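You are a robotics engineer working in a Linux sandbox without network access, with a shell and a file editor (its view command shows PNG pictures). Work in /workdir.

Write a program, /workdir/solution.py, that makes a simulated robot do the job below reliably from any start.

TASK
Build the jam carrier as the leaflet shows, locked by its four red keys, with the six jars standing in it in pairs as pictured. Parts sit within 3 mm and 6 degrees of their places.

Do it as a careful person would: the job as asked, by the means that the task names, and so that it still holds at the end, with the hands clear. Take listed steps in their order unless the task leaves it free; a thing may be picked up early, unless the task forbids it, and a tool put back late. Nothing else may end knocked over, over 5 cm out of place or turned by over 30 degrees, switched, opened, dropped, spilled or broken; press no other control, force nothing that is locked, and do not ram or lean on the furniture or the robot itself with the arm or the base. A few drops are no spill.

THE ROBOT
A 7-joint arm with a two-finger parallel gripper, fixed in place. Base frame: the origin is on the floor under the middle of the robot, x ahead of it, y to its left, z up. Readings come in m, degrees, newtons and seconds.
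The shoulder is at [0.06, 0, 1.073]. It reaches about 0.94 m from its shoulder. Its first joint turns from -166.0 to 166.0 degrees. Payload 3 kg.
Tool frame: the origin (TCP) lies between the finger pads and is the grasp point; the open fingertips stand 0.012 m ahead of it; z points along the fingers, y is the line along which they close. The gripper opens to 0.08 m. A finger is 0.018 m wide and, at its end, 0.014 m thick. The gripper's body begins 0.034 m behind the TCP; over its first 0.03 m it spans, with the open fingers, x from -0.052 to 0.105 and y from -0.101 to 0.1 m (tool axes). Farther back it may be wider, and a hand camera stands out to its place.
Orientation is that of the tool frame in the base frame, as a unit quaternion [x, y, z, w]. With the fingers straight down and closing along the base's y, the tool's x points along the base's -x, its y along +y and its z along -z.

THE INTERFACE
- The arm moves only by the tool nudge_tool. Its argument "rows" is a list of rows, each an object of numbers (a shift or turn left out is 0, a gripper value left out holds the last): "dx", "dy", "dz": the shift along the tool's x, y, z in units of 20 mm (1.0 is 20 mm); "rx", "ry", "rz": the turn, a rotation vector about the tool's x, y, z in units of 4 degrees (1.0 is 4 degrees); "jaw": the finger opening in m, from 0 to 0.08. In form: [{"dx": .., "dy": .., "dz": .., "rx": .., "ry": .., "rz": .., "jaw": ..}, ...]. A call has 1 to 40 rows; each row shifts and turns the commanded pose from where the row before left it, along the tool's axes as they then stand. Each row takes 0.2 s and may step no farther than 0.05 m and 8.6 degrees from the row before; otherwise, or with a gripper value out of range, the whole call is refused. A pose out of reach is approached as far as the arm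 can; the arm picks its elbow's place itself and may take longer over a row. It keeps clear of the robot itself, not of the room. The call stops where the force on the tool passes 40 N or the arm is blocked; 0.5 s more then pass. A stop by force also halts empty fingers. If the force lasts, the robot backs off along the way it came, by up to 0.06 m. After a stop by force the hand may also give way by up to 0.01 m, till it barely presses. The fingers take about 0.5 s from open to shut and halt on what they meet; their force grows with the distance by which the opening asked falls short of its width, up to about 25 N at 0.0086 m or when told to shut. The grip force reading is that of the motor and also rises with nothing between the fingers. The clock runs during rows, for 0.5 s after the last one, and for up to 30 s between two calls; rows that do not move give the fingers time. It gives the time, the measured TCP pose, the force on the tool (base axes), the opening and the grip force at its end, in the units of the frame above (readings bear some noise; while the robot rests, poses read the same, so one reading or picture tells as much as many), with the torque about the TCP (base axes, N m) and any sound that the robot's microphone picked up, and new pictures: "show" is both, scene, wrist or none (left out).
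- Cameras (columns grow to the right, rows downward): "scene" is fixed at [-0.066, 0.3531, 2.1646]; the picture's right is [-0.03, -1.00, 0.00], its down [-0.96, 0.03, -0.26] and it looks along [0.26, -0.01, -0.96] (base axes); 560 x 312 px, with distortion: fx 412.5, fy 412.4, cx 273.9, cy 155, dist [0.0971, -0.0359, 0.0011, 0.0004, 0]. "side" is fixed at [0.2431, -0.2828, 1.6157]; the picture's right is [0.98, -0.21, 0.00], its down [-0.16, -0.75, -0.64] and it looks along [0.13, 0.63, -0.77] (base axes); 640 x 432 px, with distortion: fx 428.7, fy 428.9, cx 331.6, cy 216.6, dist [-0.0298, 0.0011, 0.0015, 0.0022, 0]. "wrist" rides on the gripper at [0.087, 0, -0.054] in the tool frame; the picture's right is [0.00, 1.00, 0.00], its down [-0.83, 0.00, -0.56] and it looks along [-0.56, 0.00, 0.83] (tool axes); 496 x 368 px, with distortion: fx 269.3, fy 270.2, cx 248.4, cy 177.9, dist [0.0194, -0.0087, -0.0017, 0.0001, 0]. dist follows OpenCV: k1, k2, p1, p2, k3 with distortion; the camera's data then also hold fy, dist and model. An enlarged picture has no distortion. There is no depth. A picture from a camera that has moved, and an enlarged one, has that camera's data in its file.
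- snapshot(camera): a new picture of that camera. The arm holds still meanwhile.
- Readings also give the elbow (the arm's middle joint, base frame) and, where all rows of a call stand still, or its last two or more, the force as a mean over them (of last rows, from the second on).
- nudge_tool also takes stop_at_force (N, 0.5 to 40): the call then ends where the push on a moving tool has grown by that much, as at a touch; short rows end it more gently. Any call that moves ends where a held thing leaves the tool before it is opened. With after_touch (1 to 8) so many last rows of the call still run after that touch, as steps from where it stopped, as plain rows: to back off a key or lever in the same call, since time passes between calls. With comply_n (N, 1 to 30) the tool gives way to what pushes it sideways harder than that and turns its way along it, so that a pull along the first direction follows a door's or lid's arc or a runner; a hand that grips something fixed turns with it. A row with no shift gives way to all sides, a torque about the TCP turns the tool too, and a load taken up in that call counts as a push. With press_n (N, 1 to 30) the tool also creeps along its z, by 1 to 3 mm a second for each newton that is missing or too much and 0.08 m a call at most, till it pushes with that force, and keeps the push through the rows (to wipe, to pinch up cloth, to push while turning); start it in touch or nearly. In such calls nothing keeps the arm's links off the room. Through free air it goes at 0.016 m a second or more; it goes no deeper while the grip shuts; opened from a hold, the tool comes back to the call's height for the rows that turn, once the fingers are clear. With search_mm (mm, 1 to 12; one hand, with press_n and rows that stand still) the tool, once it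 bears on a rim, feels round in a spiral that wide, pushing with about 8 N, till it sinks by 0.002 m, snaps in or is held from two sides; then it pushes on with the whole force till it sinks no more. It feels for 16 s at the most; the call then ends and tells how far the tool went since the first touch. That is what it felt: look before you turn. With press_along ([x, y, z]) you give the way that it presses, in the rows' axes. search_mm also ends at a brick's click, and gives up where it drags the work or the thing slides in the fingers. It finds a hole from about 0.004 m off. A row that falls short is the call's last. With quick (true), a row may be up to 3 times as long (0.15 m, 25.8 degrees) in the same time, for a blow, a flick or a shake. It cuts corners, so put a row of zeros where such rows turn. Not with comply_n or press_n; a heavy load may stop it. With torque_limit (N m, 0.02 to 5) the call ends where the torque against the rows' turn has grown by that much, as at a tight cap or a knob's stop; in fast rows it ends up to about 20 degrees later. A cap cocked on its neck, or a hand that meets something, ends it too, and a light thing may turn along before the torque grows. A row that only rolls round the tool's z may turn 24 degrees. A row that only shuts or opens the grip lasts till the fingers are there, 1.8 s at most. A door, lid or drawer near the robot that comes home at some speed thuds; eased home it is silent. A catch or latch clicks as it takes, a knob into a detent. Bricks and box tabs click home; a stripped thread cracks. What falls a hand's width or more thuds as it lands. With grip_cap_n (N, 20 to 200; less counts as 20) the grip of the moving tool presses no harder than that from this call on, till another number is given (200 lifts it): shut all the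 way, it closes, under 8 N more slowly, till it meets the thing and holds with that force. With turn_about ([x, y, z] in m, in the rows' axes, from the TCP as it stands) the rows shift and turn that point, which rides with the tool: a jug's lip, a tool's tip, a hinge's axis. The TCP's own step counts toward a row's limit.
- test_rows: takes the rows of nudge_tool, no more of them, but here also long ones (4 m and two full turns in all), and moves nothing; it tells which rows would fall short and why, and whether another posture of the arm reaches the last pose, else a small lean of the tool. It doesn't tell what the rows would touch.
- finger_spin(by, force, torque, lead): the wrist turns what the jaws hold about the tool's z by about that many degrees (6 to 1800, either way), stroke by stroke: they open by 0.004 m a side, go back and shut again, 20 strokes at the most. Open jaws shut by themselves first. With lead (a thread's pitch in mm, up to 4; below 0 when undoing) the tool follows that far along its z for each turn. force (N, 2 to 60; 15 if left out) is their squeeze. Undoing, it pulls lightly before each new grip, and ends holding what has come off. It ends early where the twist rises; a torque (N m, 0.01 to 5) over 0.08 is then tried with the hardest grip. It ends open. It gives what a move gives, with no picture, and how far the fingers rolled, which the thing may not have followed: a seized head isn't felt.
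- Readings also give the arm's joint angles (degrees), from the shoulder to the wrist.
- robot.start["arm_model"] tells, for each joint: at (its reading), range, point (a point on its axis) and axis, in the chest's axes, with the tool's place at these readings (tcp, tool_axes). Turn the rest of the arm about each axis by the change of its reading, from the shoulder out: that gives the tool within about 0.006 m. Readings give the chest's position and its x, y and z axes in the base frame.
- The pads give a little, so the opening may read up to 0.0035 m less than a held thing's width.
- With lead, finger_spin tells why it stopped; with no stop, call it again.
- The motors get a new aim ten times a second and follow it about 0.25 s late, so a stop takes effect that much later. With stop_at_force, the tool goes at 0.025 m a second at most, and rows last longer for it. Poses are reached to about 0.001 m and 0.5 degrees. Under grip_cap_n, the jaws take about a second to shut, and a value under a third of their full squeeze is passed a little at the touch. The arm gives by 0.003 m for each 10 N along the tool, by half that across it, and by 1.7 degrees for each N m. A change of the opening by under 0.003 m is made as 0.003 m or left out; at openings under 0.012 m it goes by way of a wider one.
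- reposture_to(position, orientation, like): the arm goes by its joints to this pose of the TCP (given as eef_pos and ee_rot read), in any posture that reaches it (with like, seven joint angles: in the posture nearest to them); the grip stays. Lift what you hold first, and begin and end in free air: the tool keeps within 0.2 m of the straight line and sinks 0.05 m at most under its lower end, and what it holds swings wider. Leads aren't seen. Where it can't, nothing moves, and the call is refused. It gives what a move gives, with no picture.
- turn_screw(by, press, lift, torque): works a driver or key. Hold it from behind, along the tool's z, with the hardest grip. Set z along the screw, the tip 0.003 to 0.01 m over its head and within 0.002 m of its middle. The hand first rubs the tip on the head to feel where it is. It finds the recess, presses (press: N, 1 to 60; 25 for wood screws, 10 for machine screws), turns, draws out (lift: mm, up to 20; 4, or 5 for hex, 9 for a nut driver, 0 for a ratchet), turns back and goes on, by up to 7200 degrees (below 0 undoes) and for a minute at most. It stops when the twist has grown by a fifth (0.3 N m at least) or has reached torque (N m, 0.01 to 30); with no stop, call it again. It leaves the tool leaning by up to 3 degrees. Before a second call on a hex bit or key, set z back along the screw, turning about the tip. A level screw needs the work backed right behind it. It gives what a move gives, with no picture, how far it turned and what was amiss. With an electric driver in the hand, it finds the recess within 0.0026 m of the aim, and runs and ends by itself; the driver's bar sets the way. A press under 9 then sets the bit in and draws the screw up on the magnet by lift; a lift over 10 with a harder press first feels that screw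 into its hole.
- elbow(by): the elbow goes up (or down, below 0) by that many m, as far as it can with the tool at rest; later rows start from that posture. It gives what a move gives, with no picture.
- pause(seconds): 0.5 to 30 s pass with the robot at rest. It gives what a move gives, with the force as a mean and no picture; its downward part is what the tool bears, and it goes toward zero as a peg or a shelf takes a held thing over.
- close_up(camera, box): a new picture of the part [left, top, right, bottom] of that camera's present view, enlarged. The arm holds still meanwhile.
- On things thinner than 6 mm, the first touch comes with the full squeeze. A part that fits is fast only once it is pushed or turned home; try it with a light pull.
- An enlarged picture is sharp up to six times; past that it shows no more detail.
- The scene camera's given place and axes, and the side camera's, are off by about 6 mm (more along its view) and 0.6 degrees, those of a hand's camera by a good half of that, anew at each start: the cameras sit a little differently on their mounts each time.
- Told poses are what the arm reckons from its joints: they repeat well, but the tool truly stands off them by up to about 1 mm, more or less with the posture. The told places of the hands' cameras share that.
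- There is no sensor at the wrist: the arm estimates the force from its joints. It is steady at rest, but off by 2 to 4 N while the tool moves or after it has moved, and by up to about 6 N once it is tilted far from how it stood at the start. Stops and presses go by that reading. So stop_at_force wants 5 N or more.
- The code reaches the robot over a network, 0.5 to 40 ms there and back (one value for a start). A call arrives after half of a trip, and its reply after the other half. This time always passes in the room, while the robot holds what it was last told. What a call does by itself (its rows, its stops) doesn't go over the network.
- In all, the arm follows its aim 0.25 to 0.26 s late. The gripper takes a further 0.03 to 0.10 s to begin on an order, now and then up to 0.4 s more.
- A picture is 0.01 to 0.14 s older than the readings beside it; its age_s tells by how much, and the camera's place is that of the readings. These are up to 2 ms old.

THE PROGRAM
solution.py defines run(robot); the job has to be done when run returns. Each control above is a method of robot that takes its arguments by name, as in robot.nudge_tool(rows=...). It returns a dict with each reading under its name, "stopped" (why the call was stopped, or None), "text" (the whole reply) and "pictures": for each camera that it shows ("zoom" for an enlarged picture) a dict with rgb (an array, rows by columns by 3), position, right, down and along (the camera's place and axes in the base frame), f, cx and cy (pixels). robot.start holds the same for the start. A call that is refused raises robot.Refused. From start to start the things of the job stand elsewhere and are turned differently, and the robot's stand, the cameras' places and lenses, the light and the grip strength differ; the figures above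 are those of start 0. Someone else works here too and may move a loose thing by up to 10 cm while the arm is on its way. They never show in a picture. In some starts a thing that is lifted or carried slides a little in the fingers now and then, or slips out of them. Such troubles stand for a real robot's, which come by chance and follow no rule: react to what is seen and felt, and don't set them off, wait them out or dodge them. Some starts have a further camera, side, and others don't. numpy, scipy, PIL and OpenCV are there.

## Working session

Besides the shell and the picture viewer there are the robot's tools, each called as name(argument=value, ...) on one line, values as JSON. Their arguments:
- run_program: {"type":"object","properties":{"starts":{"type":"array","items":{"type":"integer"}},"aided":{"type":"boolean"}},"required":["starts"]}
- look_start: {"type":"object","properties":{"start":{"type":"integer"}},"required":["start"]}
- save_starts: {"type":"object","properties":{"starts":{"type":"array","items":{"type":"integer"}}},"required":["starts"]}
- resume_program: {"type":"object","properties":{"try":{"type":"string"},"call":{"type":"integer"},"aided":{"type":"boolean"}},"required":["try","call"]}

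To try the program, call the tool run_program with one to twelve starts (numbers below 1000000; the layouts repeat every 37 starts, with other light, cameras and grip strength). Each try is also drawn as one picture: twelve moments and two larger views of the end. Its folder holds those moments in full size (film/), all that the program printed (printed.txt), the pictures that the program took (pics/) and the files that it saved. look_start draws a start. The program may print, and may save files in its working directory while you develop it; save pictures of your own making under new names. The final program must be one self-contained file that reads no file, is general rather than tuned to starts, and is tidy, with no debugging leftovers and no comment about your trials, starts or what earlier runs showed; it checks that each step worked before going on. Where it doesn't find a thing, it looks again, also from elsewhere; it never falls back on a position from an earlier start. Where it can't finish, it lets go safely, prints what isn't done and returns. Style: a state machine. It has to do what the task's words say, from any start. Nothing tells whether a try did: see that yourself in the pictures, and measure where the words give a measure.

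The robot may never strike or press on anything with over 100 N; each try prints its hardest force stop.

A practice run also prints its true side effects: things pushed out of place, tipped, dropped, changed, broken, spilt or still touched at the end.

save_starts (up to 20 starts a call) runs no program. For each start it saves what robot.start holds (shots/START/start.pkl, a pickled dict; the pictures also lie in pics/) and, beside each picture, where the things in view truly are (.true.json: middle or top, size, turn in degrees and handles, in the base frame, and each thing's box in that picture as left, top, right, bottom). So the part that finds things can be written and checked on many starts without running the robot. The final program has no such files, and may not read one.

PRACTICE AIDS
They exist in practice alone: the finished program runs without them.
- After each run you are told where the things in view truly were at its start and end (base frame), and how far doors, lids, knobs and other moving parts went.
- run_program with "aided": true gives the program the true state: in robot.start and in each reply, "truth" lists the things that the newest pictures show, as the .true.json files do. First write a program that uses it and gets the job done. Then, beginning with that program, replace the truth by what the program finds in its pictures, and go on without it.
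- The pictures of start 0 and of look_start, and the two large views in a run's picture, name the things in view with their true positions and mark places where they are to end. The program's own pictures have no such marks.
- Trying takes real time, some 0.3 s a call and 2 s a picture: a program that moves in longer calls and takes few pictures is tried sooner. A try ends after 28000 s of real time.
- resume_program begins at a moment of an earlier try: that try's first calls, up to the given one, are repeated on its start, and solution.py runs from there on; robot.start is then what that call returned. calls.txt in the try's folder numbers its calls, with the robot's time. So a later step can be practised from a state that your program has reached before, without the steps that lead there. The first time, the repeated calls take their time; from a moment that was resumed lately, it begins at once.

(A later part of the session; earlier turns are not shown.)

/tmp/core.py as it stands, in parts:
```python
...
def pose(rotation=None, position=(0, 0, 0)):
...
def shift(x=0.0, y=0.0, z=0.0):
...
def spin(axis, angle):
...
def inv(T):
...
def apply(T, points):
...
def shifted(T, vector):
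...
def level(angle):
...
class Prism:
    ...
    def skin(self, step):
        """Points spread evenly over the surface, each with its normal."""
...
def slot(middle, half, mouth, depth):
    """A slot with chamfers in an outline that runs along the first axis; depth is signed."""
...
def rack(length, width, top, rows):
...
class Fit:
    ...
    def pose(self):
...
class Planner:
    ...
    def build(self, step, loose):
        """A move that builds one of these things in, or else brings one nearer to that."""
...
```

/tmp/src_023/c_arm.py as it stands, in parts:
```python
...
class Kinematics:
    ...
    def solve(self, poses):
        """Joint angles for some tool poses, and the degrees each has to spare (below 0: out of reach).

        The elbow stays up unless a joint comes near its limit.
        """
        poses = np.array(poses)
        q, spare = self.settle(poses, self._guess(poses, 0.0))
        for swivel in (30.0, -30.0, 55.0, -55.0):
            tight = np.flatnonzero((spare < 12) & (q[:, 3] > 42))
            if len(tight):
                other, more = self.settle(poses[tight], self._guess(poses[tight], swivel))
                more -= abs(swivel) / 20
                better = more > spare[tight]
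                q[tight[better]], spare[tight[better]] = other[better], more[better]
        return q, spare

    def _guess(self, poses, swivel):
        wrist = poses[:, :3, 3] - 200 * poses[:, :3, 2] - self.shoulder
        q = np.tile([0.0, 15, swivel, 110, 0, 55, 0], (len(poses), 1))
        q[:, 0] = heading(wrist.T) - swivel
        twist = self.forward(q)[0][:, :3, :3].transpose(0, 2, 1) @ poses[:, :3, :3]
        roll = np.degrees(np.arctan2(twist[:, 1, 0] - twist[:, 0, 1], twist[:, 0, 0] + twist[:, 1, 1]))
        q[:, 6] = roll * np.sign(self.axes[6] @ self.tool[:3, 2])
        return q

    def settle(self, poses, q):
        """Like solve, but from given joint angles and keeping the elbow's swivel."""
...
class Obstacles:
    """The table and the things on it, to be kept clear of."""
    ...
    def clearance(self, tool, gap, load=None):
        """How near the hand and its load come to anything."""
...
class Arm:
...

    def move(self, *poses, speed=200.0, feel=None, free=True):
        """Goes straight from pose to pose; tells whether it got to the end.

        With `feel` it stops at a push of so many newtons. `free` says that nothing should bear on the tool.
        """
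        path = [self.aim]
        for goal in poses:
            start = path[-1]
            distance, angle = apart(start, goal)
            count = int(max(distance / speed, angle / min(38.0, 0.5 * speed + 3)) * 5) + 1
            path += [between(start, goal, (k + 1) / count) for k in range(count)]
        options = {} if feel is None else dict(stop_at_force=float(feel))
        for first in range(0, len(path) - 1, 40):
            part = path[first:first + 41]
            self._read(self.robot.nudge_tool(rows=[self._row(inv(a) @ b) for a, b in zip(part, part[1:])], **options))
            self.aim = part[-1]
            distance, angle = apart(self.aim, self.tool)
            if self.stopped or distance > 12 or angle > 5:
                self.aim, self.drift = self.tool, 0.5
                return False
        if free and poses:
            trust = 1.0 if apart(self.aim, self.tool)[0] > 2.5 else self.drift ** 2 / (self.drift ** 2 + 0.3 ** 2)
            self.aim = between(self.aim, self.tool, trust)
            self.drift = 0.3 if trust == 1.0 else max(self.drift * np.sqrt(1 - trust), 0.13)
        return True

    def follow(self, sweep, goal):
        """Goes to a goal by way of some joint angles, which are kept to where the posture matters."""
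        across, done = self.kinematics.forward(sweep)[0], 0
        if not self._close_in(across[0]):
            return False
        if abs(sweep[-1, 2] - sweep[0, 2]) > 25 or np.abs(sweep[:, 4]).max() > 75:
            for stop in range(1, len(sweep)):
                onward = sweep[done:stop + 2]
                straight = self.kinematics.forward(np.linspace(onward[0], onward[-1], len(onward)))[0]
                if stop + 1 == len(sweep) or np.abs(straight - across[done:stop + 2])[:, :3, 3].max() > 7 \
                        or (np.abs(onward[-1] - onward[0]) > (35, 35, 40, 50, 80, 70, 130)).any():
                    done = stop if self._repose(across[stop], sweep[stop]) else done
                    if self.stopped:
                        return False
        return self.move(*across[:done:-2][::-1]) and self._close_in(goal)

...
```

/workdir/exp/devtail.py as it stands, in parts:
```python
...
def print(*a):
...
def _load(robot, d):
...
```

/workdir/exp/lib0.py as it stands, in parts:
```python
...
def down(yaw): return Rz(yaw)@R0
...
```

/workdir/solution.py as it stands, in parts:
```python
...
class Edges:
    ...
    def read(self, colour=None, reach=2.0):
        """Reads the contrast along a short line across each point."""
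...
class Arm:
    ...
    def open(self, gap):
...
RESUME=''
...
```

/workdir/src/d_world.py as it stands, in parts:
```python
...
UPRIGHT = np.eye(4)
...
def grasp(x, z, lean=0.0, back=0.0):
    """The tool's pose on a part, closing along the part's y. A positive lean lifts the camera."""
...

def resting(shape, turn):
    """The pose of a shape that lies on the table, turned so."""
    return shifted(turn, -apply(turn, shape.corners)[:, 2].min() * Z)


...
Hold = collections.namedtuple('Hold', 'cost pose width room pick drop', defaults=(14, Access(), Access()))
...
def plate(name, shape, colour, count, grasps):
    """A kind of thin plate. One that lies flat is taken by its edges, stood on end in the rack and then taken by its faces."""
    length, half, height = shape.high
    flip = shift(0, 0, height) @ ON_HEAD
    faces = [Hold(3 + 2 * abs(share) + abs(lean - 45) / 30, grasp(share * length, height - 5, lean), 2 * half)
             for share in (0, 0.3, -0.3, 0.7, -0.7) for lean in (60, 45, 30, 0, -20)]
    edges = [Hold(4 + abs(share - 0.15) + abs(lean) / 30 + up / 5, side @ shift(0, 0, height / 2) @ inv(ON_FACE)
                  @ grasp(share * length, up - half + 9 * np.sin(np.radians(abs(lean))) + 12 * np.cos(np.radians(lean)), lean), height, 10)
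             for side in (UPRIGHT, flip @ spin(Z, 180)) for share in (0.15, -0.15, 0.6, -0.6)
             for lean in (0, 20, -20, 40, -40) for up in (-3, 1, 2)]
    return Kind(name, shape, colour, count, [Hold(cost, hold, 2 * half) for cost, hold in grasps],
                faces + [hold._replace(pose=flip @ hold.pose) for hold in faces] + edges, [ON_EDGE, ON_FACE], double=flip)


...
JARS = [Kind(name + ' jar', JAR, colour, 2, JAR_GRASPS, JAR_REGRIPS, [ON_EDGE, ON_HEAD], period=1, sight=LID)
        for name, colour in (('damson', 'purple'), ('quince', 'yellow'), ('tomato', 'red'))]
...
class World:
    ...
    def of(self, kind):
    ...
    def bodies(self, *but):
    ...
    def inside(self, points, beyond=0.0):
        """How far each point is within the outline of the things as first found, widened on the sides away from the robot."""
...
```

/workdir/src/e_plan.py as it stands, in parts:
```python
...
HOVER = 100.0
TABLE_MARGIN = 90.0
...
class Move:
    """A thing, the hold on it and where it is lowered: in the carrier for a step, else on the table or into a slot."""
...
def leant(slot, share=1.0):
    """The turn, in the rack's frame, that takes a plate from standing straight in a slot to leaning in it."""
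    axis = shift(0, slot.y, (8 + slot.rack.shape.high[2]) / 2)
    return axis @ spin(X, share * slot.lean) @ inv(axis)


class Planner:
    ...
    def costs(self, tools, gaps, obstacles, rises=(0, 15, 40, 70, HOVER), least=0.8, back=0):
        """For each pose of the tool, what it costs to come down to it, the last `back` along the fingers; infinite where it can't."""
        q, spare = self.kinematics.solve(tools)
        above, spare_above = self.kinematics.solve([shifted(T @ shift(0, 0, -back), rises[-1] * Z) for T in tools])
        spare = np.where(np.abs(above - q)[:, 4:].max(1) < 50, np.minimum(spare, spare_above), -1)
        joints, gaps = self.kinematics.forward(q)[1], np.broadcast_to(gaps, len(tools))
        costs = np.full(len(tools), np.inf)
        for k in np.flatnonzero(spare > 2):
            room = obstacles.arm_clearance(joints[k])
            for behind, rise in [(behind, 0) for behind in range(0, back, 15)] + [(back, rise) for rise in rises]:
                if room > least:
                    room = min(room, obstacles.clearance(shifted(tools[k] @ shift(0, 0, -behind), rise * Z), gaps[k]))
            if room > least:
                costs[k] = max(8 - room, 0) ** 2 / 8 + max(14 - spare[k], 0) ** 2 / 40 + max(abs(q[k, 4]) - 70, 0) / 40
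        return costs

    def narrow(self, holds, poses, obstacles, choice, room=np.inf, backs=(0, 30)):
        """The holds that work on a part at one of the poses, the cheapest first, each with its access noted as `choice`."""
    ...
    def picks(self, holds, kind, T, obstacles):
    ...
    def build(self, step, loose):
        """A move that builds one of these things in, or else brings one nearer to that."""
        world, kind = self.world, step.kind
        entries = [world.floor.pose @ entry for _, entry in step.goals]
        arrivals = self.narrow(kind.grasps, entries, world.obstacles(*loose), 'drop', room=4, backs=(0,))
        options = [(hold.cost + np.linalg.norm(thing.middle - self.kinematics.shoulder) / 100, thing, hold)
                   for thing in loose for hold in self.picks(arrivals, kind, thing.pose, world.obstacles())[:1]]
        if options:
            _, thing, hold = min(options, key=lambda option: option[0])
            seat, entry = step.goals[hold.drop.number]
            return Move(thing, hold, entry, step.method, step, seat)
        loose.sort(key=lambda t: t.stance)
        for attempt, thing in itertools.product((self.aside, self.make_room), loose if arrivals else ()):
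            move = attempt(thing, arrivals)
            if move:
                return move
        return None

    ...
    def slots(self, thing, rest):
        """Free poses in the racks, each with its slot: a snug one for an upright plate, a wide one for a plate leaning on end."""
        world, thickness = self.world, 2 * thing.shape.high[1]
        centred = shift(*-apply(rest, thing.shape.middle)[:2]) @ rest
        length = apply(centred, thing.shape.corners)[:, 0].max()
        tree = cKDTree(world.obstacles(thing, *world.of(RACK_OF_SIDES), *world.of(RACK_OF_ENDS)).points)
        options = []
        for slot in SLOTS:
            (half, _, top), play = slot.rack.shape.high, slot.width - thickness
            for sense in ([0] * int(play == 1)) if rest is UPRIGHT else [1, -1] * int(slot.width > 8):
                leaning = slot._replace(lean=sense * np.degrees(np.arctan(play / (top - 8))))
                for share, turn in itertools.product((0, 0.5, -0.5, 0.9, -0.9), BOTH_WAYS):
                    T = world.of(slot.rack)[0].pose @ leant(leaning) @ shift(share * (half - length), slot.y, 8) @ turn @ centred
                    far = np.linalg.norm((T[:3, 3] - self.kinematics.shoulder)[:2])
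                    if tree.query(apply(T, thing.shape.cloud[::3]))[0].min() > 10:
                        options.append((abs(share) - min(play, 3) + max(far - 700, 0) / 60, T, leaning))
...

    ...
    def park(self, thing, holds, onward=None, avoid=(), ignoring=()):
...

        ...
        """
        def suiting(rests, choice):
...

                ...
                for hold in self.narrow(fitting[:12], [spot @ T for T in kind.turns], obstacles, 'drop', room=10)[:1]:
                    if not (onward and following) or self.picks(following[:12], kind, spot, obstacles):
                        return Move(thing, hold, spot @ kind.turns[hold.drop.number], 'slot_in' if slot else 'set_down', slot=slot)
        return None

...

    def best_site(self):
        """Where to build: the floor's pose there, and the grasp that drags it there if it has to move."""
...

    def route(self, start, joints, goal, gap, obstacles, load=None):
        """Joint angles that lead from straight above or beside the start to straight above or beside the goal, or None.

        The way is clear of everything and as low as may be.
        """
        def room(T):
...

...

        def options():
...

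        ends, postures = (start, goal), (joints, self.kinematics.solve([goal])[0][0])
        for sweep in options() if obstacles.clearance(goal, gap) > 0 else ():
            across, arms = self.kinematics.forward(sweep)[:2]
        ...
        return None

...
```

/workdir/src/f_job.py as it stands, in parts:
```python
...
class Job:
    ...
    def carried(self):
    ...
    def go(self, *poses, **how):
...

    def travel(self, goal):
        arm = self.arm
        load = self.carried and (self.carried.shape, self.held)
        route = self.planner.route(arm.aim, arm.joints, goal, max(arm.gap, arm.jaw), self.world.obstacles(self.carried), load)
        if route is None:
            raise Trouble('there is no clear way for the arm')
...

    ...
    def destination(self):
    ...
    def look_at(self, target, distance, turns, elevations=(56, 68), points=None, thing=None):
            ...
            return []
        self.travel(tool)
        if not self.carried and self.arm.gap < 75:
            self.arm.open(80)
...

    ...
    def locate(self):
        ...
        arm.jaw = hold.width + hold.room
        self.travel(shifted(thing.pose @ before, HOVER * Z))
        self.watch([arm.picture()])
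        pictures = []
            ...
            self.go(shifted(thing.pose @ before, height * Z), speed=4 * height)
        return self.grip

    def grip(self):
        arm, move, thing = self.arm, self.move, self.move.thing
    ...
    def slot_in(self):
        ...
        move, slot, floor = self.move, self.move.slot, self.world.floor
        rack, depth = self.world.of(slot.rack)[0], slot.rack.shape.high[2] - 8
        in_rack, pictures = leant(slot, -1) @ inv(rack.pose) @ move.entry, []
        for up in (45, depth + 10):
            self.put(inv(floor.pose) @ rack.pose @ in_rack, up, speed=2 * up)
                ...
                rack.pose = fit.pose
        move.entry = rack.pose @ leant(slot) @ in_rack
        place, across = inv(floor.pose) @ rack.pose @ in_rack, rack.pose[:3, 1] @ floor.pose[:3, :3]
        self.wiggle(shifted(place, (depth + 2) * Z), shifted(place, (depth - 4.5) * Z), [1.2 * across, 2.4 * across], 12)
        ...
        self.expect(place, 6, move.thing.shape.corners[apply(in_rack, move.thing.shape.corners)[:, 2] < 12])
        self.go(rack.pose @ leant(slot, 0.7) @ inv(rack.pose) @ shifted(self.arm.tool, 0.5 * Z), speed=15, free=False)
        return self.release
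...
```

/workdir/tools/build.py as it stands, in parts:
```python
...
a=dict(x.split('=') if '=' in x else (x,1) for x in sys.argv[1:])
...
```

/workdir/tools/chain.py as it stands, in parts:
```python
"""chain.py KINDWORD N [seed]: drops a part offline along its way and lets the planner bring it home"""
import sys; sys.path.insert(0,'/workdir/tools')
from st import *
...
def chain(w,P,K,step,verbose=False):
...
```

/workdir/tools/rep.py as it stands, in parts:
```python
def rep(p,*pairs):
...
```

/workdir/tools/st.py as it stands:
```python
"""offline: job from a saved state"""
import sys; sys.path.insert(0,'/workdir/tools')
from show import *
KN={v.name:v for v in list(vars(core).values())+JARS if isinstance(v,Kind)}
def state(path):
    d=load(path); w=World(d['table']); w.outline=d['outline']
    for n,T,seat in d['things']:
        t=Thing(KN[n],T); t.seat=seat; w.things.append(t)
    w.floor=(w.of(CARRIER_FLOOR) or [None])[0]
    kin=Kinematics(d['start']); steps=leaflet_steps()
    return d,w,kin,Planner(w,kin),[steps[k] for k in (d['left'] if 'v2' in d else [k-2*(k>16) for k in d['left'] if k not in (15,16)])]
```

```bash
cd /workdir && cp -r src /tmp/src_025 && cat tools/rep.py && cat > /tmp/e1.py <<'E'
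import sys; sys.path.insert(0,'/workdir/tools')
from rep import rep
rep('src/c_arm.py',
('''        for swivel in (30.0, -30.0, 55.0, -55.0):
            tight = np.flatnonzero((spare < 12) & (q[:, 3] > 42))
            if len(tight):
                other, more = self.settle(poses[tight], self._guess(poses[tight], swivel))
''','''        for swivel, flipped in ((30, False), (-30, False), (55, False), (-55, False), (40, True), (-40, True)):
            tight = np.flatnonzero((q[:, 3] > 42) & ((spare < 4) & (q[:, 5] < 0) if flipped else spare < 12))
            if len(tight):
                other, more = self.settle(poses[tight], self._guess(poses[tight], swivel, flipped))
'''),
('''        The elbow stays up unless a joint comes near its limit.
''','''        The elbow stays up and the wrist unflipped unless a joint comes near its limit.
'''),
('''    def _guess(self, poses, swivel):
        wrist = poses[:, :3, 3] - 200 * poses[:, :3, 2] - self.shoulder
        q = np.tile([0.0, 15, swivel, 110, 0, 55, 0], (len(poses), 1))
''','''    def leading_to(self, poses, q):
        """Like solve, but in postures from which the arm can go straight on to the joint angles q."""
        own, spare = self.solve(poses)
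        odd = np.abs(own - q)[:, 4:].max(1) > 50
        if odd.any():
            own[odd], spare[odd] = self.settle(np.array(poses)[odd], q[odd])
        return own, np.where(np.abs(own - q)[:, 4:].max(1) > 50, -1, spare)

    def _guess(self, poses, swivel, flipped=False):
        wrist = poses[:, :3, 3] - 200 * poses[:, :3, 2] - self.shoulder
        bend = (-np.copysign(145, swivel), 25) if flipped else (0, 55)
        q = np.tile([0.0, 15, swivel, 110, *bend, 0], (len(poses), 1))
'''),
('''    def move(self, *poses, speed=200.0, feel=None, free=True):
        """Goes straight from pose to pose; tells whether it got to the end.

        With `feel` it stops at a push of so many newtons. `free` says that nothing should bear on the tool.
        """
''','''    def move(self, *poses, speed=200.0, feel=None, free=True, **options):
        """Goes straight from pose to pose; tells whether it got to the end.

        With `feel` it stops at a push of so many newtons. `free` says that nothing should bear on the tool.
        """
'''),
('''        options = {} if feel is None else dict(stop_at_force=float(feel))
''','''        if feel:
            options.update(stop_at_force=float(feel))
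'''),
('''    def follow(self, sweep, goal):''','''    def wipe(self, way, force):
        """Goes level by some way while pressing down."""
        self.move(shifted(self.aim, way), speed=25, free=False, press_n=float(force), press_along=(-self.aim[2, :3]).tolist())
        self.aim, self.drift = self.tool, 0.5

    def follow(self, sweep, goal):'''))
rep('src/e_plan.py',
('''        above, spare_above = self.kinematics.solve([shifted(T @ shift(0, 0, -back), rises[-1] * Z) for T in tools])
        spare = np.where(np.abs(above - q)[:, 4:].max(1) < 50, np.minimum(spare, spare_above), -1)
''','''        spare = np.minimum(spare, self.kinematics.leading_to([shifted(T @ shift(0, 0, -back), rises[-1] * Z) for T in tools], q)[1])
'''),
('''    def route(self, start, joints, goal, gap, obstacles, load=None):
        """Joint angles that lead from straight above or beside the start to straight above or beside the goal, or None.

        The way is clear of everything and as low as may be.
''','''    def route(self, start, joints, goal, onward, gap, obstacles, load=None):
        """Joint angles that lead from straight above or beside the start to straight above or beside the goal, or None.

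        The way is clear of everything and as low as may be, and ends in a posture that suits the pose `onward`.
'''),
('''        ends, postures = (start, goal), (joints, self.kinematics.solve([goal])[0][0])
''','''        ends, postures = (start, goal), (joints, self.kinematics.leading_to([goal], self.kinematics.solve([onward])[0])[0][0])
'''),
('''    """The turn, in the rack's frame, that takes a plate from standing straight in a slot to leaning in it."""
    axis = shift(0, slot.y, (8 + slot.rack.shape.high[2]) / 2)
''','''    """The turn that takes a plate from standing straight in a slot to leaning in it."""
    axis = slot.rack.pose @ shift(0, slot.y, (8 + slot.rack.shape.high[2]) / 2)
'''),
('''                leaning = slot._replace(lean=sense * np.degrees(np.arctan(play / (top - 8))))
''','''                leaning = slot._replace(rack=world.of(slot.rack)[0], lean=sense * np.degrees(np.arctan(play / (top - 8))))
'''),
('''                    T = world.of(slot.rack)[0].pose @ leant(leaning) @ shift(share * (half - length), slot.y, 8) @ turn @ centred
''','''                    T = leant(leaning) @ leaning.rack.pose @ shift(share * (half - length), slot.y, 8) @ turn @ centred
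'''),
('''                    if not (onward and following) or self.picks(following[:12], kind, spot, obstacles):
                        return Move(thing, hold, spot @ kind.turns[hold.drop.number], 'slot_in' if slot else 'set_down', slot=slot)
''','''                    entry = spot @ kind.turns[hold.drop.number]
                    if slot and self.costs([leant(slot, -1) @ entry @ hold.pose], hold.width, Obstacles(others, self.world.table)) == np.inf:
                        continue
                    if not (onward and following) or self.picks(following[:12], kind, spot, obstacles):
                        return Move(thing, hold, entry, 'slot_in' if slot else 'set_down', slot=slot)
'''),
('''    def best_site(self):''','''    def rake(self, thing, onward=None):
        """A move that draws a thing that lies flat into the open, with the shut fingers pressed on it."""
        shape, others = thing.shape, self.world.obstacles(thing)
        upward = shape.normals @ thing.pose[2, :3] > 0.85
        face = shape.skin[upward & (cKDTree(shape.rim[:, :3]).query(shape.skin)[0] > 5)]
        if not len(face) or thing.kind in JARS or np.ptp(shape.corners @ shape.normals[upward][0]) > 21:
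            return None
        touches = [min(face, key=lambda point: np.linalg.norm(point - shape.middle - share * np.array(aside)))
                   for aside in np.diag(shape.high - shape.low) for share in (0, 0.2, -0.2, 0.4, -0.4)]
        holds = [Hold(np.linalg.norm(touch - shape.middle) / 15 + abs(lean) / 30, inv(thing.pose) @ shift(*apply(thing.pose, touch))
                      @ spin(Z, yaw) @ grasp(0, tip_depth(lean) + 6, lean), 0, 0)
                 for touch in np.unique(touches, axis=0) for yaw in range(0, 360, 30) for lean in (0, 25, -25, 45, -45)]
        holds = self.narrow(holds, [thing.pose], self.world.obstacles(), 'pick')
        normal = thing.pose[:3, :3] @ shape.normals[upward][0]
        flat = resting(shape, pose(Rotation.align_vectors([Z], [normal])[0].as_matrix() @ thing.pose[:3, :3]))
        flat = shifted(flat, (thing.middle - apply(flat, shape.middle)) * (1, 1, 0) + self.world.table * Z)
        moves = []
        for way in self.outlets(thing, others) if holds else ():
            for hold in holds[:40]:
                tools = [shifted(thing.pose @ hold.pose, share * way - 4 * Z) for share in np.linspace(0, 1, 8)]
                tools.append(shifted(tools[-1], (apply(flat, shape.middle) - thing.middle)[2] * Z))
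                if min(others.clearance(T, 0) for T in tools) > 1 and self.costs(tools[-1:], 0, others) < np.inf:
                    moves.append(Move(thing, hold, shifted(flat, way), 'rake'))
                    obstacles = Obstacles(self.world.bodies(thing) + [(shape, moves[-1].entry)], self.world.table)
                    if self.picks(thing.kind.grasps + thing.kind.regrips, thing.kind, moves[-1].entry, obstacles):
                        return moves[-1]
                    break
        return moves[0] if moves else None

    def outlets(self, thing, others):
        """Straight ways along which a thing can slide to where there is more room, the best first."""
        def room(way):
            return min(tall.query((thing.middle + way)[:2])[0], 140) + min(every.query(points + way)[0].min(), 25)

        points, every = apply(thing.pose, thing.shape.cloud[::4]), cKDTree(others.points)
        tall = cKDTree(others.points[others.points[:, 2] > self.world.table + 35, :2])
        least, ways = min(every.query(points)[0].min(), 4) - 1.5, []
        for angle in range(0, 360, 20):
            for way in np.arange(5, 200, 5)[:, None] * level(angle):
                if every.query(points + way)[0].min() < least or self.world.inside(points + way, TABLE_MARGIN).min() < -20:
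                    break
                ways += [(room(way) - 0.15 * np.linalg.norm(way), way)] * (round(np.linalg.norm(way)) % 25 == 0)
        return [way for gain, way in sorted(ways, key=lambda option: -option[0])[:12] if gain > room(0 * Z) + 5]

    def best_site(self):'''),
('''        for attempt, thing in itertools.product((self.aside, self.make_room), loose if arrivals else ()):''',
'''        for attempt, thing in itertools.product((self.aside, self.make_room, self.rake), loose if arrivals else ()):'''))
rep('src/d_world.py',
('''def resting(shape, turn):''','''def tip_depth(lean):
    """How far the fingertips reach below the TCP."""
    return 9 * np.sin(np.radians(abs(lean))) + 12 * np.cos(np.radians(lean))


def resting(shape, turn):'''),
('''up - half + 9 * np.sin(np.radians(abs(lean))) + 12 * np.cos(np.radians(lean)), lean)''','''up - half + tip_depth(lean), lean)'''))
rep('src/f_job.py',
('''    def travel(self, goal):
        arm = self.arm
        load = self.carried and (self.carried.shape, self.held)
        route = self.planner.route(arm.aim, arm.joints, goal, max(arm.gap, arm.jaw), self.world.obstacles(self.carried), load)
''','''    def travel(self, goal, onward):
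        """Goes to a pose by a clear way, ready to go on to another."""
        arm = self.arm
        load = self.carried and (self.carried.shape, self.held)
        route = self.planner.route(arm.aim, arm.joints, goal, onward, max(arm.gap, arm.jaw), self.world.obstacles(self.carried), load)
'''),
('''        self.travel(tool)
''','''        self.travel(tool, tool)
'''),
('''        self.travel(shifted(thing.pose @ before, HOVER * Z))
''','''        self.travel(shifted(thing.pose @ before, HOVER * Z), thing.pose @ hold.pose)
'''),
('''        return self.grip

''','''        return self.rake if self.move.method == 'rake' else self.grip

    def rake(self):
        """Presses the shut fingers on a thing and draws it over the table; it is then looked for anew."""
        arm, move, thing = self.arm, self.move, self.move.thing
        goal = thing.pose @ move.hold.pose
        self.go(goal @ shift(0, 0, -move.hold.pick.back), goal, speed=40)
        arm.move(shifted(goal, -12 * Z), speed=12, feel=6, free=False)
        arm.wipe((apply(move.entry, thing.shape.middle) - thing.middle) * (1, 1, 0), 10)
        self.go(shifted(arm.aim, 25 * Z), speed=40)
        self.go(shifted(arm.aim, (HOVER - 25) * Z))
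        thing.pose = move.entry
        self.lost.append(thing)
        return self.search

'''),
('''        hovers = [self.destination() @ T @ inv(self.held) for T in move.step.hovers] if move.step \\
            else [shifted(move.entry @ inv(self.held), 45 * Z)]
        self.travel(hovers[self.arm.kinematics.solve(hovers)[1].argmax()])
''','''        tool = (leant(move.slot, -1) if move.slot else UPRIGHT) @ self.destination() @ inv(self.held)
        hovers = [self.destination() @ T @ inv(self.held) for T in move.step.hovers] if move.step else [shifted(tool, 45 * Z)]
        self.travel(hovers[self.arm.kinematics.solve(hovers)[1].argmax()], tool)
'''),
('''        rack, depth = self.world.of(slot.rack)[0], slot.rack.shape.high[2] - 8
        in_rack, pictures = leant(slot, -1) @ inv(rack.pose) @ move.entry, []
''','''        rack, depth = slot.rack, slot.rack.shape.high[2] - 8
        in_rack, pictures = inv(rack.pose) @ leant(slot, -1) @ move.entry, []
'''),
('''        move.entry = rack.pose @ leant(slot) @ in_rack
''','''        move.entry = leant(slot) @ rack.pose @ in_rack
'''),
('''        self.go(rack.pose @ leant(slot, 0.7) @ inv(rack.pose) @ shifted(self.arm.tool, 0.5 * Z), speed=15, free=False)''',
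'''        self.go(leant(slot, 0.7) @ shifted(self.arm.tool, 0.5 * Z), speed=15, free=False)'''))
E
python /tmp/e1.py; grep -n "route(\|leant(\|slot\.rack" tools/*.py exp/devtail.py; cat tools/build.py; cat tools/chain.py
```

```text
def rep(p,*pairs):
    s=open(p).read()
    for a,b in pairs:
        assert s.count(a)==1,(a,s.count(a)); s=s.replace(a,b)
    open(p,'w').write(s)
tools/chain.py:35:        r1=tool is None or P.route(tool,K.solve([tool])[0][0],shifted(pick@shift(0,0,-m.hold.pick.back),HOVER*Z),m.width+m.hold.room,w.obstacles())
tools/chain.py:36:        a=shifted(pick,LIFT*Z); r2=P.route(a,K.solve([a])[0][0],hover,m.width,w.obstacles(th),(th.shape,inv(h)))
tools/plantest.py:17:        r1=P.route(tool,K.solve([tool])[0][0],shifted(pick,HOVER*Z),m.width+m.hold.room,world.obstacles())
tools/plantest.py:19:        r2=[1] if m.method in('drag','push_bar') else P.route(a,K.solve([a])[0][0],hover,m.width,world.obstacles(th),(th.shape,inv(h)))
"""build.py [final] [stop=N] [resume=runs/NNN_startS/state_XXXX.pkl]"""
import sys,glob,base64,zlib
a=dict(x.split('=') if '=' in x else (x,1) for x in sys.argv[1:])
src=''.join(open(f).read() for f in sorted(glob.glob('/workdir/src/*.py')))
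if 'final' not in a:
    res=base64.b64encode(zlib.compress(open(a['resume'],'rb').read())).decode() if 'resume' in a else ''
    src+=f"\n\nRESUME={res!r}\nSTOP_LEFT={a.get('stop')}\nSTATES='survey choose locate grip lift pin_bar carry bring roll_over centre_bar drag set_down slide_on slide_home drop_key hang_side set_divider cross_divider stand_jar thread_bar push_bar release verify press slot_in put_away recover search inspect give_up'.split()\n"+open('/workdir/exp/devtail.py').read()
    if 'extra' in a: src+=open(a['extra']).read()
open('/workdir/solution.py','w').write(src); compile(src,'s','exec')
"""chain.py KINDWORD N [seed]: drops a part offline along its way and lets the planner bring it home"""
import sys; sys.path.insert(0,'/workdir/tools')
from st import *
def states(word):
    out=[]
    for run in sorted(glob.glob('runs/023_start*')):
        seen=set()
        for f in sorted(glob.glob(run+'/state_0*.pkl'))[::-1]:
            d=load(f); left=tuple(d['left'])
            if left and left not in seen and not d['may_drag']:
                seen.add(left)
                if word in leaflet_steps()[left[0]].kind.name: out.append(f)
    return out
def fall(w,th,place,rest,yaw):
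    T=shift(*place[:2],w.table)@spin(Z,yaw)@shift(*-apply(rest,th.shape.middle)[:2])@rest
    P=w.obstacles(th).points; tree=cKDTree(P[:,:2]); C=apply(T,th.shape.cloud)
    under=np.unique(np.concatenate([[]]+[np.array(i) for i in tree.query_ball_point(C[::4,:2],3)])).astype(int)
    if not len(under): return T,'table'
    top=P[under,2].max()-w.table
    if top<30 and top>20:
        S=P[under][P[under,2]>w.table+top-1][:,:2]
        try: ok=(ConvexHull(S).equations@np.r_[apply(T,th.shape.middle)[:2],1]).max()<-2
        except Exception: ok=False
        if ok: return shifted(T,top*Z),'on%.0f'%top
    return None,None
def chain(w,P,K,step,verbose=False):
    line=''; tool=None
    for n in range(7):
        m=P.next_move(step,False)
        if m is None: return False,line+' FAIL'
        th=m.thing; h=m.hold.pose; pick=th.pose@th.kind.turns[m.hold.pick.number]@h
        entry=m.entry if m.step is None else w.floor.pose@m.entry; place=entry@h
        H=[entry@a@h for a in m.step.hovers] if m.step else [shifted(place,45*Z)]; hover=H[K.solve(H)[1].argmax()]
        if tool is None: tool=P.view(th.middle,300,[heading(th.middle)+a for a in (0,40,-40,80)],(58,70))
        r1=tool is None or P.route(tool,K.solve([tool])[0][0],shifted(pick@shift(0,0,-m.hold.pick.back),HOVER*Z),m.width+m.hold.room,w.obstacles())
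        a=shifted(pick,LIFT*Z); r2=P.route(a,K.solve([a])[0][0],hover,m.width,w.obstacles(th),(th.shape,inv(h)))
        tilt=lambda T:np.degrees(np.arccos(np.clip(-T[2,2],-1,1)))
        line+=' [%s %s w%.0f %.0f%s>%.0f%s%s]'%(m.method,th.kind.name.split()[0],m.width,tilt(pick),'b'*bool(m.hold.pick.back),tilt(place),'b'*bool(m.hold.drop.back),' s%d'%m.slot.width if m.slot else '')
        if r1 is None or r2 is None: return False,line+' ROUTE%d'%(1 if r1 is None else 2)
        if m.step: return True,line
        th.pose=m.entry
        tool=shifted(place@shift(0,0,-m.hold.drop.back),HOVER*Z)
    return False,line+' LOOP'
if __name__=='__main__':
    word,N=sys.argv[1],int(sys.argv[2]); rng=np.random.default_rng(int(sys.argv[3]) if len(sys.argv)>3 else 0); S=states(word); good=n=0
    while n<N:
        f=S[rng.integers(len(S))]; d,w,K,P,steps=state(f); step=steps[0]
        if step.method=='pin_bar' and w.bar.seat is None: continue
        loose=[t for t in w.of(step.kind) if t.seat is None]; th=loose[rng.integers(len(loose))]
        for other in loose:
            if other is not th: other.kind=Kind('fixed',other.shape,'wood')
        for k in range(30):
            s=rng.uniform(0,1); place=th.middle*(1-s)+w.floor.middle*s+rng.normal(size=3)*45
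            rests=th.kind.rests[1:] if th.kind not in PLATES else th.kind.rests[2:]
            rest=rests[rng.integers(len(rests))]@th.kind.turns[rng.integers(len(th.kind.turns))]
            if th.kind in JARS: rest=th.kind.rests[1]
            T,where=fall(w,th,place,rest,heading(th.pose[:3,0])+rng.normal()*40+180*rng.integers(2))
            if T is not None and w.inside(place,60)>0: break
        else: continue
        th.pose=T; t=time.time(); pickle.dump((f,w.things.index(th),T),open('/tmp/chain_%s_%d.pkl'%(word,n),'wb'))
        ok,line=chain(w,P,K,step); good+=ok; n+=1
        print(n-1,f[9:-4].replace('/state',''),where,'r%.0f'%np.linalg.norm((T[:3,3]-K.shoulder)[:2]),line,'%.0fs'%(time.time()-t),flush=True)
    print(good,'of',n)
```

```bash
cd /workdir && python - <<'E'
import sys; sys.path.insert(0,'tools')
from rep import rep
rep('tools/chain.py',
("HOVER*Z),m.width+m.hold.room,w.obstacles())","HOVER*Z),pick,m.width+m.hold.room,w.obstacles())"),
("r2=P.route(a,K.solve([a])[0][0],hover,m.width,w.obstacles(th),(th.shape,inv(h)))","r2=m.method=='rake' or P.route(a,K.leading_to([a],K.solve([pick])[0])[0][0],hover,place,m.width,w.obstacles(th),(th.shape,inv(h)))"),
("place=entry@h\n","place=(leant(m.slot,-1) if m.slot else UPRIGHT)@entry@h\n"),
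("tool=shifted(place@shift(0,0,-m.hold.drop.back),HOVER*Z)","tool=None if m.method=='rake' else shifted(place@shift(0,0,-m.hold.drop.back),HOVER*Z)"))
rep('tools/plantest.py',("shifted(pick,HOVER*Z),m.width+m.hold.room","shifted(pick,HOVER*Z),pick,m.width+m.hold.room"),("hover,m.width,world.obstacles(th)","hover,place,m.width,world.obstacles(th)"))
rep('tools/build.py',("survey choose locate grip","survey choose locate rake grip"))
E
grep -n "place" tools/plantest.py | head -5; sed -n 1,30p tools/dev.py | grep -n "core\|exec" ; cat > /tmp/a2.py <<'E'
import sys; sys.path.insert(0,'/workdir/tools')
from chain import *
for f in sys.argv[1:]:
    d,w,kin,P,steps=state(f); t=time.time()
    print(f,chain(w,P,kin,steps[0]),'%.0fs'%(time.time()-t),flush=True)
E
ls runs/025_start6/state* runs/025_start9/state* | tail -32 | xargs -n1 basename | tr '\n' ' '; grep -n "no way" runs/025_start6/log.txt runs/025_start9/log.txt | cut -c1-150 | awk 'NR==1||/start9/' | head -3
```

```text
15:        th=m.thing; h=m.hold.pose; pick=th.pose@th.kind.turns[m.hold.pick.number]@h; entry=m.entry if m.step is None else world.floor.pose@m.entry; place=entry@h
16:        H=[entry@a@h for a in m.step.hovers] if m.step else [shifted(place,45*Z)]; hover=H[K.solve(H)[1].argmax()]
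19:        r2=[1] if m.method in('drag','push_bar') else P.route(a,K.solve([a])[0][0],hover,place,m.width,world.obstacles(th),(th.shape,inv(h)))
29:        if m.method=='drag': world.place_carrier(m.entry); drag=False
4:open('/tmp/core.py','w').write(_src)
6:from core import *
7:import core
state_0052.pkl state_0087.pkl state_0121.pkl state_0151.pkl state_0200.pkl state_0241.pkl state_0272.pkl state_0322.pkl state_0363.pkl state_0407.pkl state_0423.pkl state_0439.pkl state_0455.pkl state_0471.pkl state_0487.pkl state_0503.pkl state_0519.pkl state_0535.pkl state_end.pkl state_0035.pkl state_0055.pkl state_0095.pkl state_0129.pkl state_0143.pkl state_0157.pkl state_0171.pkl state_0185.pkl state_0199.pkl state_0213.pkl state_0227.pkl state_0241.pkl state_end.pkl runs/025_start6/log.txt:313:TROUBLE no way is found to bring the short divider to its place call 407 pic 119
runs/025_start9/log.txt:75:TROUBLE no way is found to bring the end to its place call 129 pic 42
runs/025_start9/log.txt:83:TROUBLE no way is found to bring the end to its place call 143 pic 48
```

```bash
cd /workdir && export OMP_NUM_THREADS=1; (python /tmp/a2.py runs/025_start5/state_0475.pkl runs/025_start5/state_0711.pkl > /tmp/o1 2>&1 &) ; python /tmp/a2.py runs/025_start6/state_0423.pkl runs/025_start9/state_0143.pkl; sleep 20; cat /tmp/o1
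```

```text
runs/025_start6/state_0423.pkl (True, ' [rake short w0 25>25] [slot_in short w36 40>50 s11] [cross_divider short w4 44b>50]') 33s
runs/025_start9/state_0143.pkl (True, ' [rake end w0 25>43] [set_down end w14 0>90b] [slide_on end w10 0>0]') 14s
runs/025_start5/state_0475.pkl (True, ' [rake short w0 0>0] [slot_in short w36 20>70 s9] [cross_divider short w4 44b>50]') 24s
runs/025_start5/state_0711.pkl (True, ' [rake short w0 0>0] [slot_in short w36 20>70 s9] [cross_divider short w4 44b>50]') 25s
```

```bash
cd /workdir && grep -n "RESUME" -A14 exp/devtail.py | head -50
```

```text
122:        if RESUME:
123:            job = _load(robot, pickle.loads(zlib.decompress(base64.b64decode(RESUME)))); first = job.choose
124-        else:
125-            job = Job(robot); job._all = list(job.steps); first = job.survey
126-        _D['job'] = job; _D['start'] = robot.start
127-        job.run(first)
128-    except Exception:
129-        print(traceback.format_exc()[-1200:])
130-    pickle.dump(_dump(job), open('state_end.pkl', 'wb'))
131-    _print('steps left', len(job.steps), 'troubles', open('log.txt').read().count('TROUBLE'))
```

```bash
cd /workdir && python - <<'E'
import sys; sys.path.insert(0,'tools')
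from rep import rep
rep('tools/build.py',("res=base64.b64encode(zlib.compress(open(a['resume'],'rb').read())).decode() if 'resume' in a else ''",
"res=[base64.b64encode(zlib.compress(open(f,'rb').read())).decode() for f in a['resume'].split(',')] if 'resume' in a else ''"))
rep('exp/devtail.py',("job = _load(robot, pickle.loads(zlib.decompress(base64.b64decode(RESUME)))); first = job.choose",
"job = _load(robot, min([pickle.loads(zlib.decompress(base64.b64decode(r))) for r in RESUME], key=lambda d: np.linalg.norm(d['aim'][:3, 3] - 1000 * np.array(robot.start['eef_pos'])))); first = job.choose"))
E
python tools/build.py resume=runs/025_start6/state_0423.pkl,runs/025_start9/state_0143.pkl,runs/025_start5/state_0475.pkl stop=8 && python -c "import runpy; runpy.run_path('solution.py')" && echo ok; grep -n "STOP_LEFT" exp/devtail.py
```

```text
ok
111:            if STOP_LEFT is not None and len(self.steps) <= STOP_LEFT: log('dev stop'); return None
```

resume_program(try="025_start6", call=423)

```text
start 6: the program ran to its end; ended at 779 s after 109 calls; force stops 0; side effects: none; picture: runs/026_start6/film.png
truly, at the start (base frame, m): carrier floor middle [0.304, 0.483, 0.752], turned -42.0 degrees; carrier end middle [0.174, 0.718, 0.827], turned -27.0 degrees; carrier side middle [0.02, 0.598, 0.771], turned -49.0 degrees; short divider middle [-0.087, 0.6, 0.766], turned -49.0 degrees; carrier end middle [0.197, 0.763, 0.827], turned -27.0 degrees; carrier side middle [0.05, 0.624, 0.771], turned -49.0 degrees; short divider middle [0.006, 0.492, 0.766], turned -49.0 degrees; long divider middle [-0.01, 0.572, 0.769], turned -49.0 degrees; handle bar middle [0.216, 0.359, 0.748], turned 115.0 degrees; wooden key middle [0.397, 0.246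, 0.762], turned -53.0 degrees; wooden key middle [0.485, 0.224, 0.759], turned 30.0 degrees; wooden key middle [0.448, 0.132, 0.763], turned -53.0 degrees; wooden key middle [0.642, 0.105, 0.759], turned 80.0 degrees; damson jam jar middle [0.72, 0.401, 0.777], turned -89.0 degrees; damson jam jar middle [0.494, 0.338, 0.777], turned 84.0 degrees; quince jam jar middle [0.673, 0.28, 0.777], turned 116.0 degrees
truly, at the end (base frame, m): carrier floor middle [0.362, 0.539, 0.752], turned -32.0 degrees; carrier end middle [0.442, 0.489, 0.819], turned 58.0 degrees; carrier side middle [0.328, 0.485, 0.787], turned 148.0 degrees; short divider middle [0.336, 0.555, 0.782], turned -122.0 degrees; carrier end middle [0.281, 0.589, 0.82], turned -122.0 degrees; carrier side middle [0.395, 0.593, 0.787], turned 148.0 degrees; short divider middle [0.387, 0.523, 0.782], turned 58.0 degrees; long divider middle [0.361, 0.539, 0.779], turned 148.0 degrees; handle bar middle [0.211, 0.355, 0.748], turned 118.0 degrees; wooden key middle [0.397, 0.246, 0.762], turned -53.0 degrees; wooden key middle [0.485, 0.224, 0.759], turned 30.0 degrees; wooden key middle [0.269, 0.596, 0.763], turned 149.0 degrees; wooden key middle [0.455, 0.482, 0.763], turned 148.0 degrees; damson jam jar middle [0.72, 0.401, 0.777], turned -89.0 degrees; damson jam jar middle [0.494, 0.338, 0.777], turned 84.0 degrees; quince jam jar middle [0.673, 0.28, 0.777], turned 116.0 degrees
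steps left 8 troubles 0
```

```bash
cd /workdir; grep -vE "^ *fit" runs/026_start6/log.txt | cut -c1-170 | head -50
```

```text
== choose left 9 call 423 t 0 cpu 1 mb 93 q [55. 5. -1. 125. -0. 50. -47.]
== locate short divider call 423 t 0 cpu 22 mb 101 q [55. 5. -1. 125. -0. 50. -47.]
== rake short divider call 430 t 626.7 cpu 23 mb 147 q [69. 27. -1. 131. -82. 15. -62.]
STOP nudge_tool stopped in row 5: the force on the tool changed by as much as was asked; the commanded pose now lies on the row's line, as far along as the tool got | clo
move rake False err [0.3 0.3 6.6] ang 0.16 F [0.1 0.2 2.9] gap 0.0
move wipe True err [-0.9 -2.3 -0.4] ang 0.27 F [2.3 -0.8 9.2] gap 0.0
== search short divider call 435 t 638.6 cpu 23 mb 147 q [63. 3. -9. 154. -95. 9. -63.]
FOUND short divider [130, 131, 132] (array([262.9, 368.5, 741.8]), 'up', array([-0., 1., -0.]))
FOUND short divider [133, 134] (array([262.8, 368.8, 741.9]), 'up', array([-0., 1., -0.]))
== choose left 9 call 451 t 661.7 cpu 26 mb 153 q [48. 5. 6. 126. -1. 50. -47.]
== locate short divider call 451 t 661.7 cpu 29 mb 153 q [48. 5. 6. 126. -1. 50. -47.]
== grip short divider call 457 t 668.9 cpu 29 mb 153 q [46. 19. 9. 146. 50. 23. -137.]
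STOP nudge_tool stopped in row 10: the force on the tool changed by as much as was asked; the commanded pose now lies on the row's line, as far along as the tool got | cl
move grip False err [0.2 -0.4 2.4] ang 0.22 F [-1.4 0.3 1.6] gap 46.1
move go True err [0.1 0.1 -0.5] ang 0.00 F [-1.3 0.2 1.6] gap 46.1
closed 34.9 F [0.8 -0.8 1.7]
== lift short divider call 460 t 673.9 cpu 29 mb 153 q [45. 24. 11. 144. 54. 20. -141.]
move lift True err [-0.3 0.1 0.3] ang 0.00 F [-0.3 -0.2 -0.] gap 34.9
== carry short divider call 461 t 675.8 cpu 29 mb 153 q [46. 17. 9. 147. 49. 24. -135.]
== bring short divider call 462 t 675.8 cpu 29 mb 153 q [46. 17. 9. 147. 49. 24. -135.]
== slot_in short divider call 470 t 686.4 cpu 30 mb 153 q [102. 27. 2. 122. -103. 60. -32.]
move go True err [-0. 0.2 0.3] ang 0.42 F [-1.2 0.6 2.5] gap 34.9
move go True err [-0.4 -1. 1.] ang 0.36 F [-0.9 2.5 3.8] gap 34.9
move push True err [-0.3 -1.1 1.1] ang 0.36 F [-1. 1.3 3.9] gap 34.9
expect 2.2 of 6.0 [-0.2 -1.3 1.2 -0.4 -0.1 -0.]
move go True err [0.1 -0.4 1.6] ang 0.25 F [-1.1 1.4 1.9] gap 34.9
== release short divider call 479 t 700.8 cpu 31 mb 154 q [108. 38. 2. 120. -108. 78. -21.]
== verify short divider call 483 t 704.0 cpu 31 mb 154 q [108. 23. 3. 127. -106. 76. -29.]
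FOUND short divider [145, 146] (array([38.3, 614.4, 804.6]), 'up', array([0.9, 0.3, 0.]))
== choose left 9 call 489 t 711.6 cpu 44 mb 251 q [81. 3. 3. 131. 8. 42. -55.]
== locate short divider call 489 t 711.6 cpu 44 mb 251 q [81. 3. 3. 131. 8. 42. -55.]
== grip short divider call 495 t 732.8 cpu 45 mb 251 q [96. 51. 15. 72. -41. 98. -185.]
move grip True err [-0.9 -0.9 -0.4] ang 0.30 F [0.7 0.1 2.2] gap 17.6
closed 3.5 F [0.7 0.3 1.9]
== lift short divider call 498 t 736.6 cpu 45 mb 251 q [95. 52. 13. 77. -41. 92. -182.]
move lift True err [-0.9 0.1 -0.2] ang 0.25 F [2.1 0. 0.5] gap 3.5 part-seat [327.1 111.6 75.3 63.7 67. 41.1]
== carry short divider call 499 t 738.5 cpu 45 mb 251 q [95. 49. 13. 78. -40. 94. -184.]
== bring short divider call 500 t 738.5 cpu 45 mb 251 q [95. 49. 13. 78. -40. 94. -184.]
== cross_divider short divider call 512 t 752.3 cpu 45 mb 251 q [12. 23. 41. 124. -146. 10. -49.]
move go True err [-0.1 0.3 -0.1] ang 0.09 F [0.4 0.9 1.3] gap 3.5 part-seat [-0.1 0.4 46.8 0.1 0. 0.]
move go True err [-0. 0.6 -0.8] ang 0.07 F [0.3 0.9 3.6] gap 3.5 part-seat [-0. 0.6 40.7 -0.1 -0. 0.]
move go True err [-0.1 -0.2 -0.5] ang 0.07 F [-0.5 0.4 3.5] gap 3.5 part-seat [-0.1 -0.3 18.5 -0.1 -0. 0.]
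move go True err [0.4 -0.2 -0.3] ang 0.09 F [0.2 0.8 -1.2] gap 3.5 part-seat [0.4 -0.2 13.1 0.1 0. 0.]
move push True err [0.4 -0.2 -0.7] ang 0.07 F [0.8 0.5 1.9] gap 3.5 part-seat [0.4 -0.3 7.3 -0.1 -0. 0.]
expect 0.4 of 4.0 [-0. 0.1 -0.1 -0.3 0. 0.1]
== release short divider call 521 t 765.4 cpu 46 mb 251 q [13. 39. 40. 122. -156. 21. -47.]
== verify short divider call 525 t 768.8 cpu 46 mb 251 q [11. 23. 42. 125. -147. 10. -48.]
RESULT short divider True [0.3 0.4 0.4 -0.2 -0.2 0.] sup 0.89 n 230
dev stop
```

resume_program(try="025_start9", call=143)

```text
start 9: the program ran to its end; ended at 1060 s after 476 calls; force stops 0; side effects: none; picture: runs/027_start9/film.png
truly, at the start (base frame, m): carrier floor middle [0.446, 0.519, 0.752], turned 107.0 degrees; carrier end middle [0.239, 0.775, 0.827], turned -56.0 degrees; carrier side middle [0.125, 0.67, 0.771], turned -54.0 degrees; short divider middle [0.018, 0.681, 0.766], turned -54.0 degrees; carrier end middle [0.281, 0.802, 0.827], turned -56.0 degrees; carrier side middle [0.157, 0.694, 0.771], turned -54.0 degrees; short divider middle [0.101, 0.566, 0.766], turned -54.0 degrees; long divider middle [0.092, 0.647, 0.769], turned -54.0 degrees; handle bar middle [0.265, 0.346, 0.748], turned -45.0 degrees; wooden key middle [0.401, 0.243, 0.759], turned -108.0 degrees; wooden key middle [0.495, 0.191, 0.763], turned -47.0 degrees; wooden key middle [0.571, 0.181, 0.759], turned -36.0 degrees; wooden key middle [0.614, 0.048, 0.759], turned -32.0 degrees; damson jam jar middle [0.786, 0.376, 0.777], turned -46.0 degrees; damson jam jar middle [0.558, 0.292, 0.777], turned 52.0 degrees; quince jam jar middle [0.681, 0.181, 0.777], turned -54.0 degrees
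truly, at the end (base frame, m): carrier floor middle [0.493, 0.503, 0.752], turned 164.0 degrees; carrier end middle [0.4, 0.529, 0.819], turned -106.0 degrees; carrier side middle [0.125, 0.67, 0.771], turned -54.0 degrees; short divider middle [0.018, 0.681, 0.766], turned -54.0 degrees; carrier end middle [0.587, 0.475, 0.819], turned -109.0 degrees; carrier side middle [0.157, 0.694, 0.771], turned -54.0 degrees; short divider middle [0.101, 0.566, 0.766], turned -54.0 degrees; long divider middle [0.092, 0.647, 0.769], turned -54.0 degrees; handle bar middle [0.265, 0.346, 0.748], turned -45.0 degrees; wooden key middle [0.401, 0.243, 0.759], turned -108.0 degrees; wooden key middle [0.495, 0.191, 0.763], turned -47.0 degrees; wooden key middle [0.571, 0.181, 0.759], turned -36.0 degrees; wooden key middle [0.614, 0.048, 0.759], turned -32.0 degrees; damson jam jar middle [0.786, 0.376, 0.777], turned -46.0 degrees; damson jam jar middle [0.558, 0.292, 0.777], turned 52.0 degrees; quince jam jar middle [0.681, 0.181, 0.777], turned -54.0 degrees
Stopped because no way is found to bring the key to its place. Not done: key, key, side, side, long divider, short divider, short divider, quince jar, quince jar, damson jar, damson jar, tomato jar, tomato jar, key, key, bar
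steps left 15 troubles 8
```

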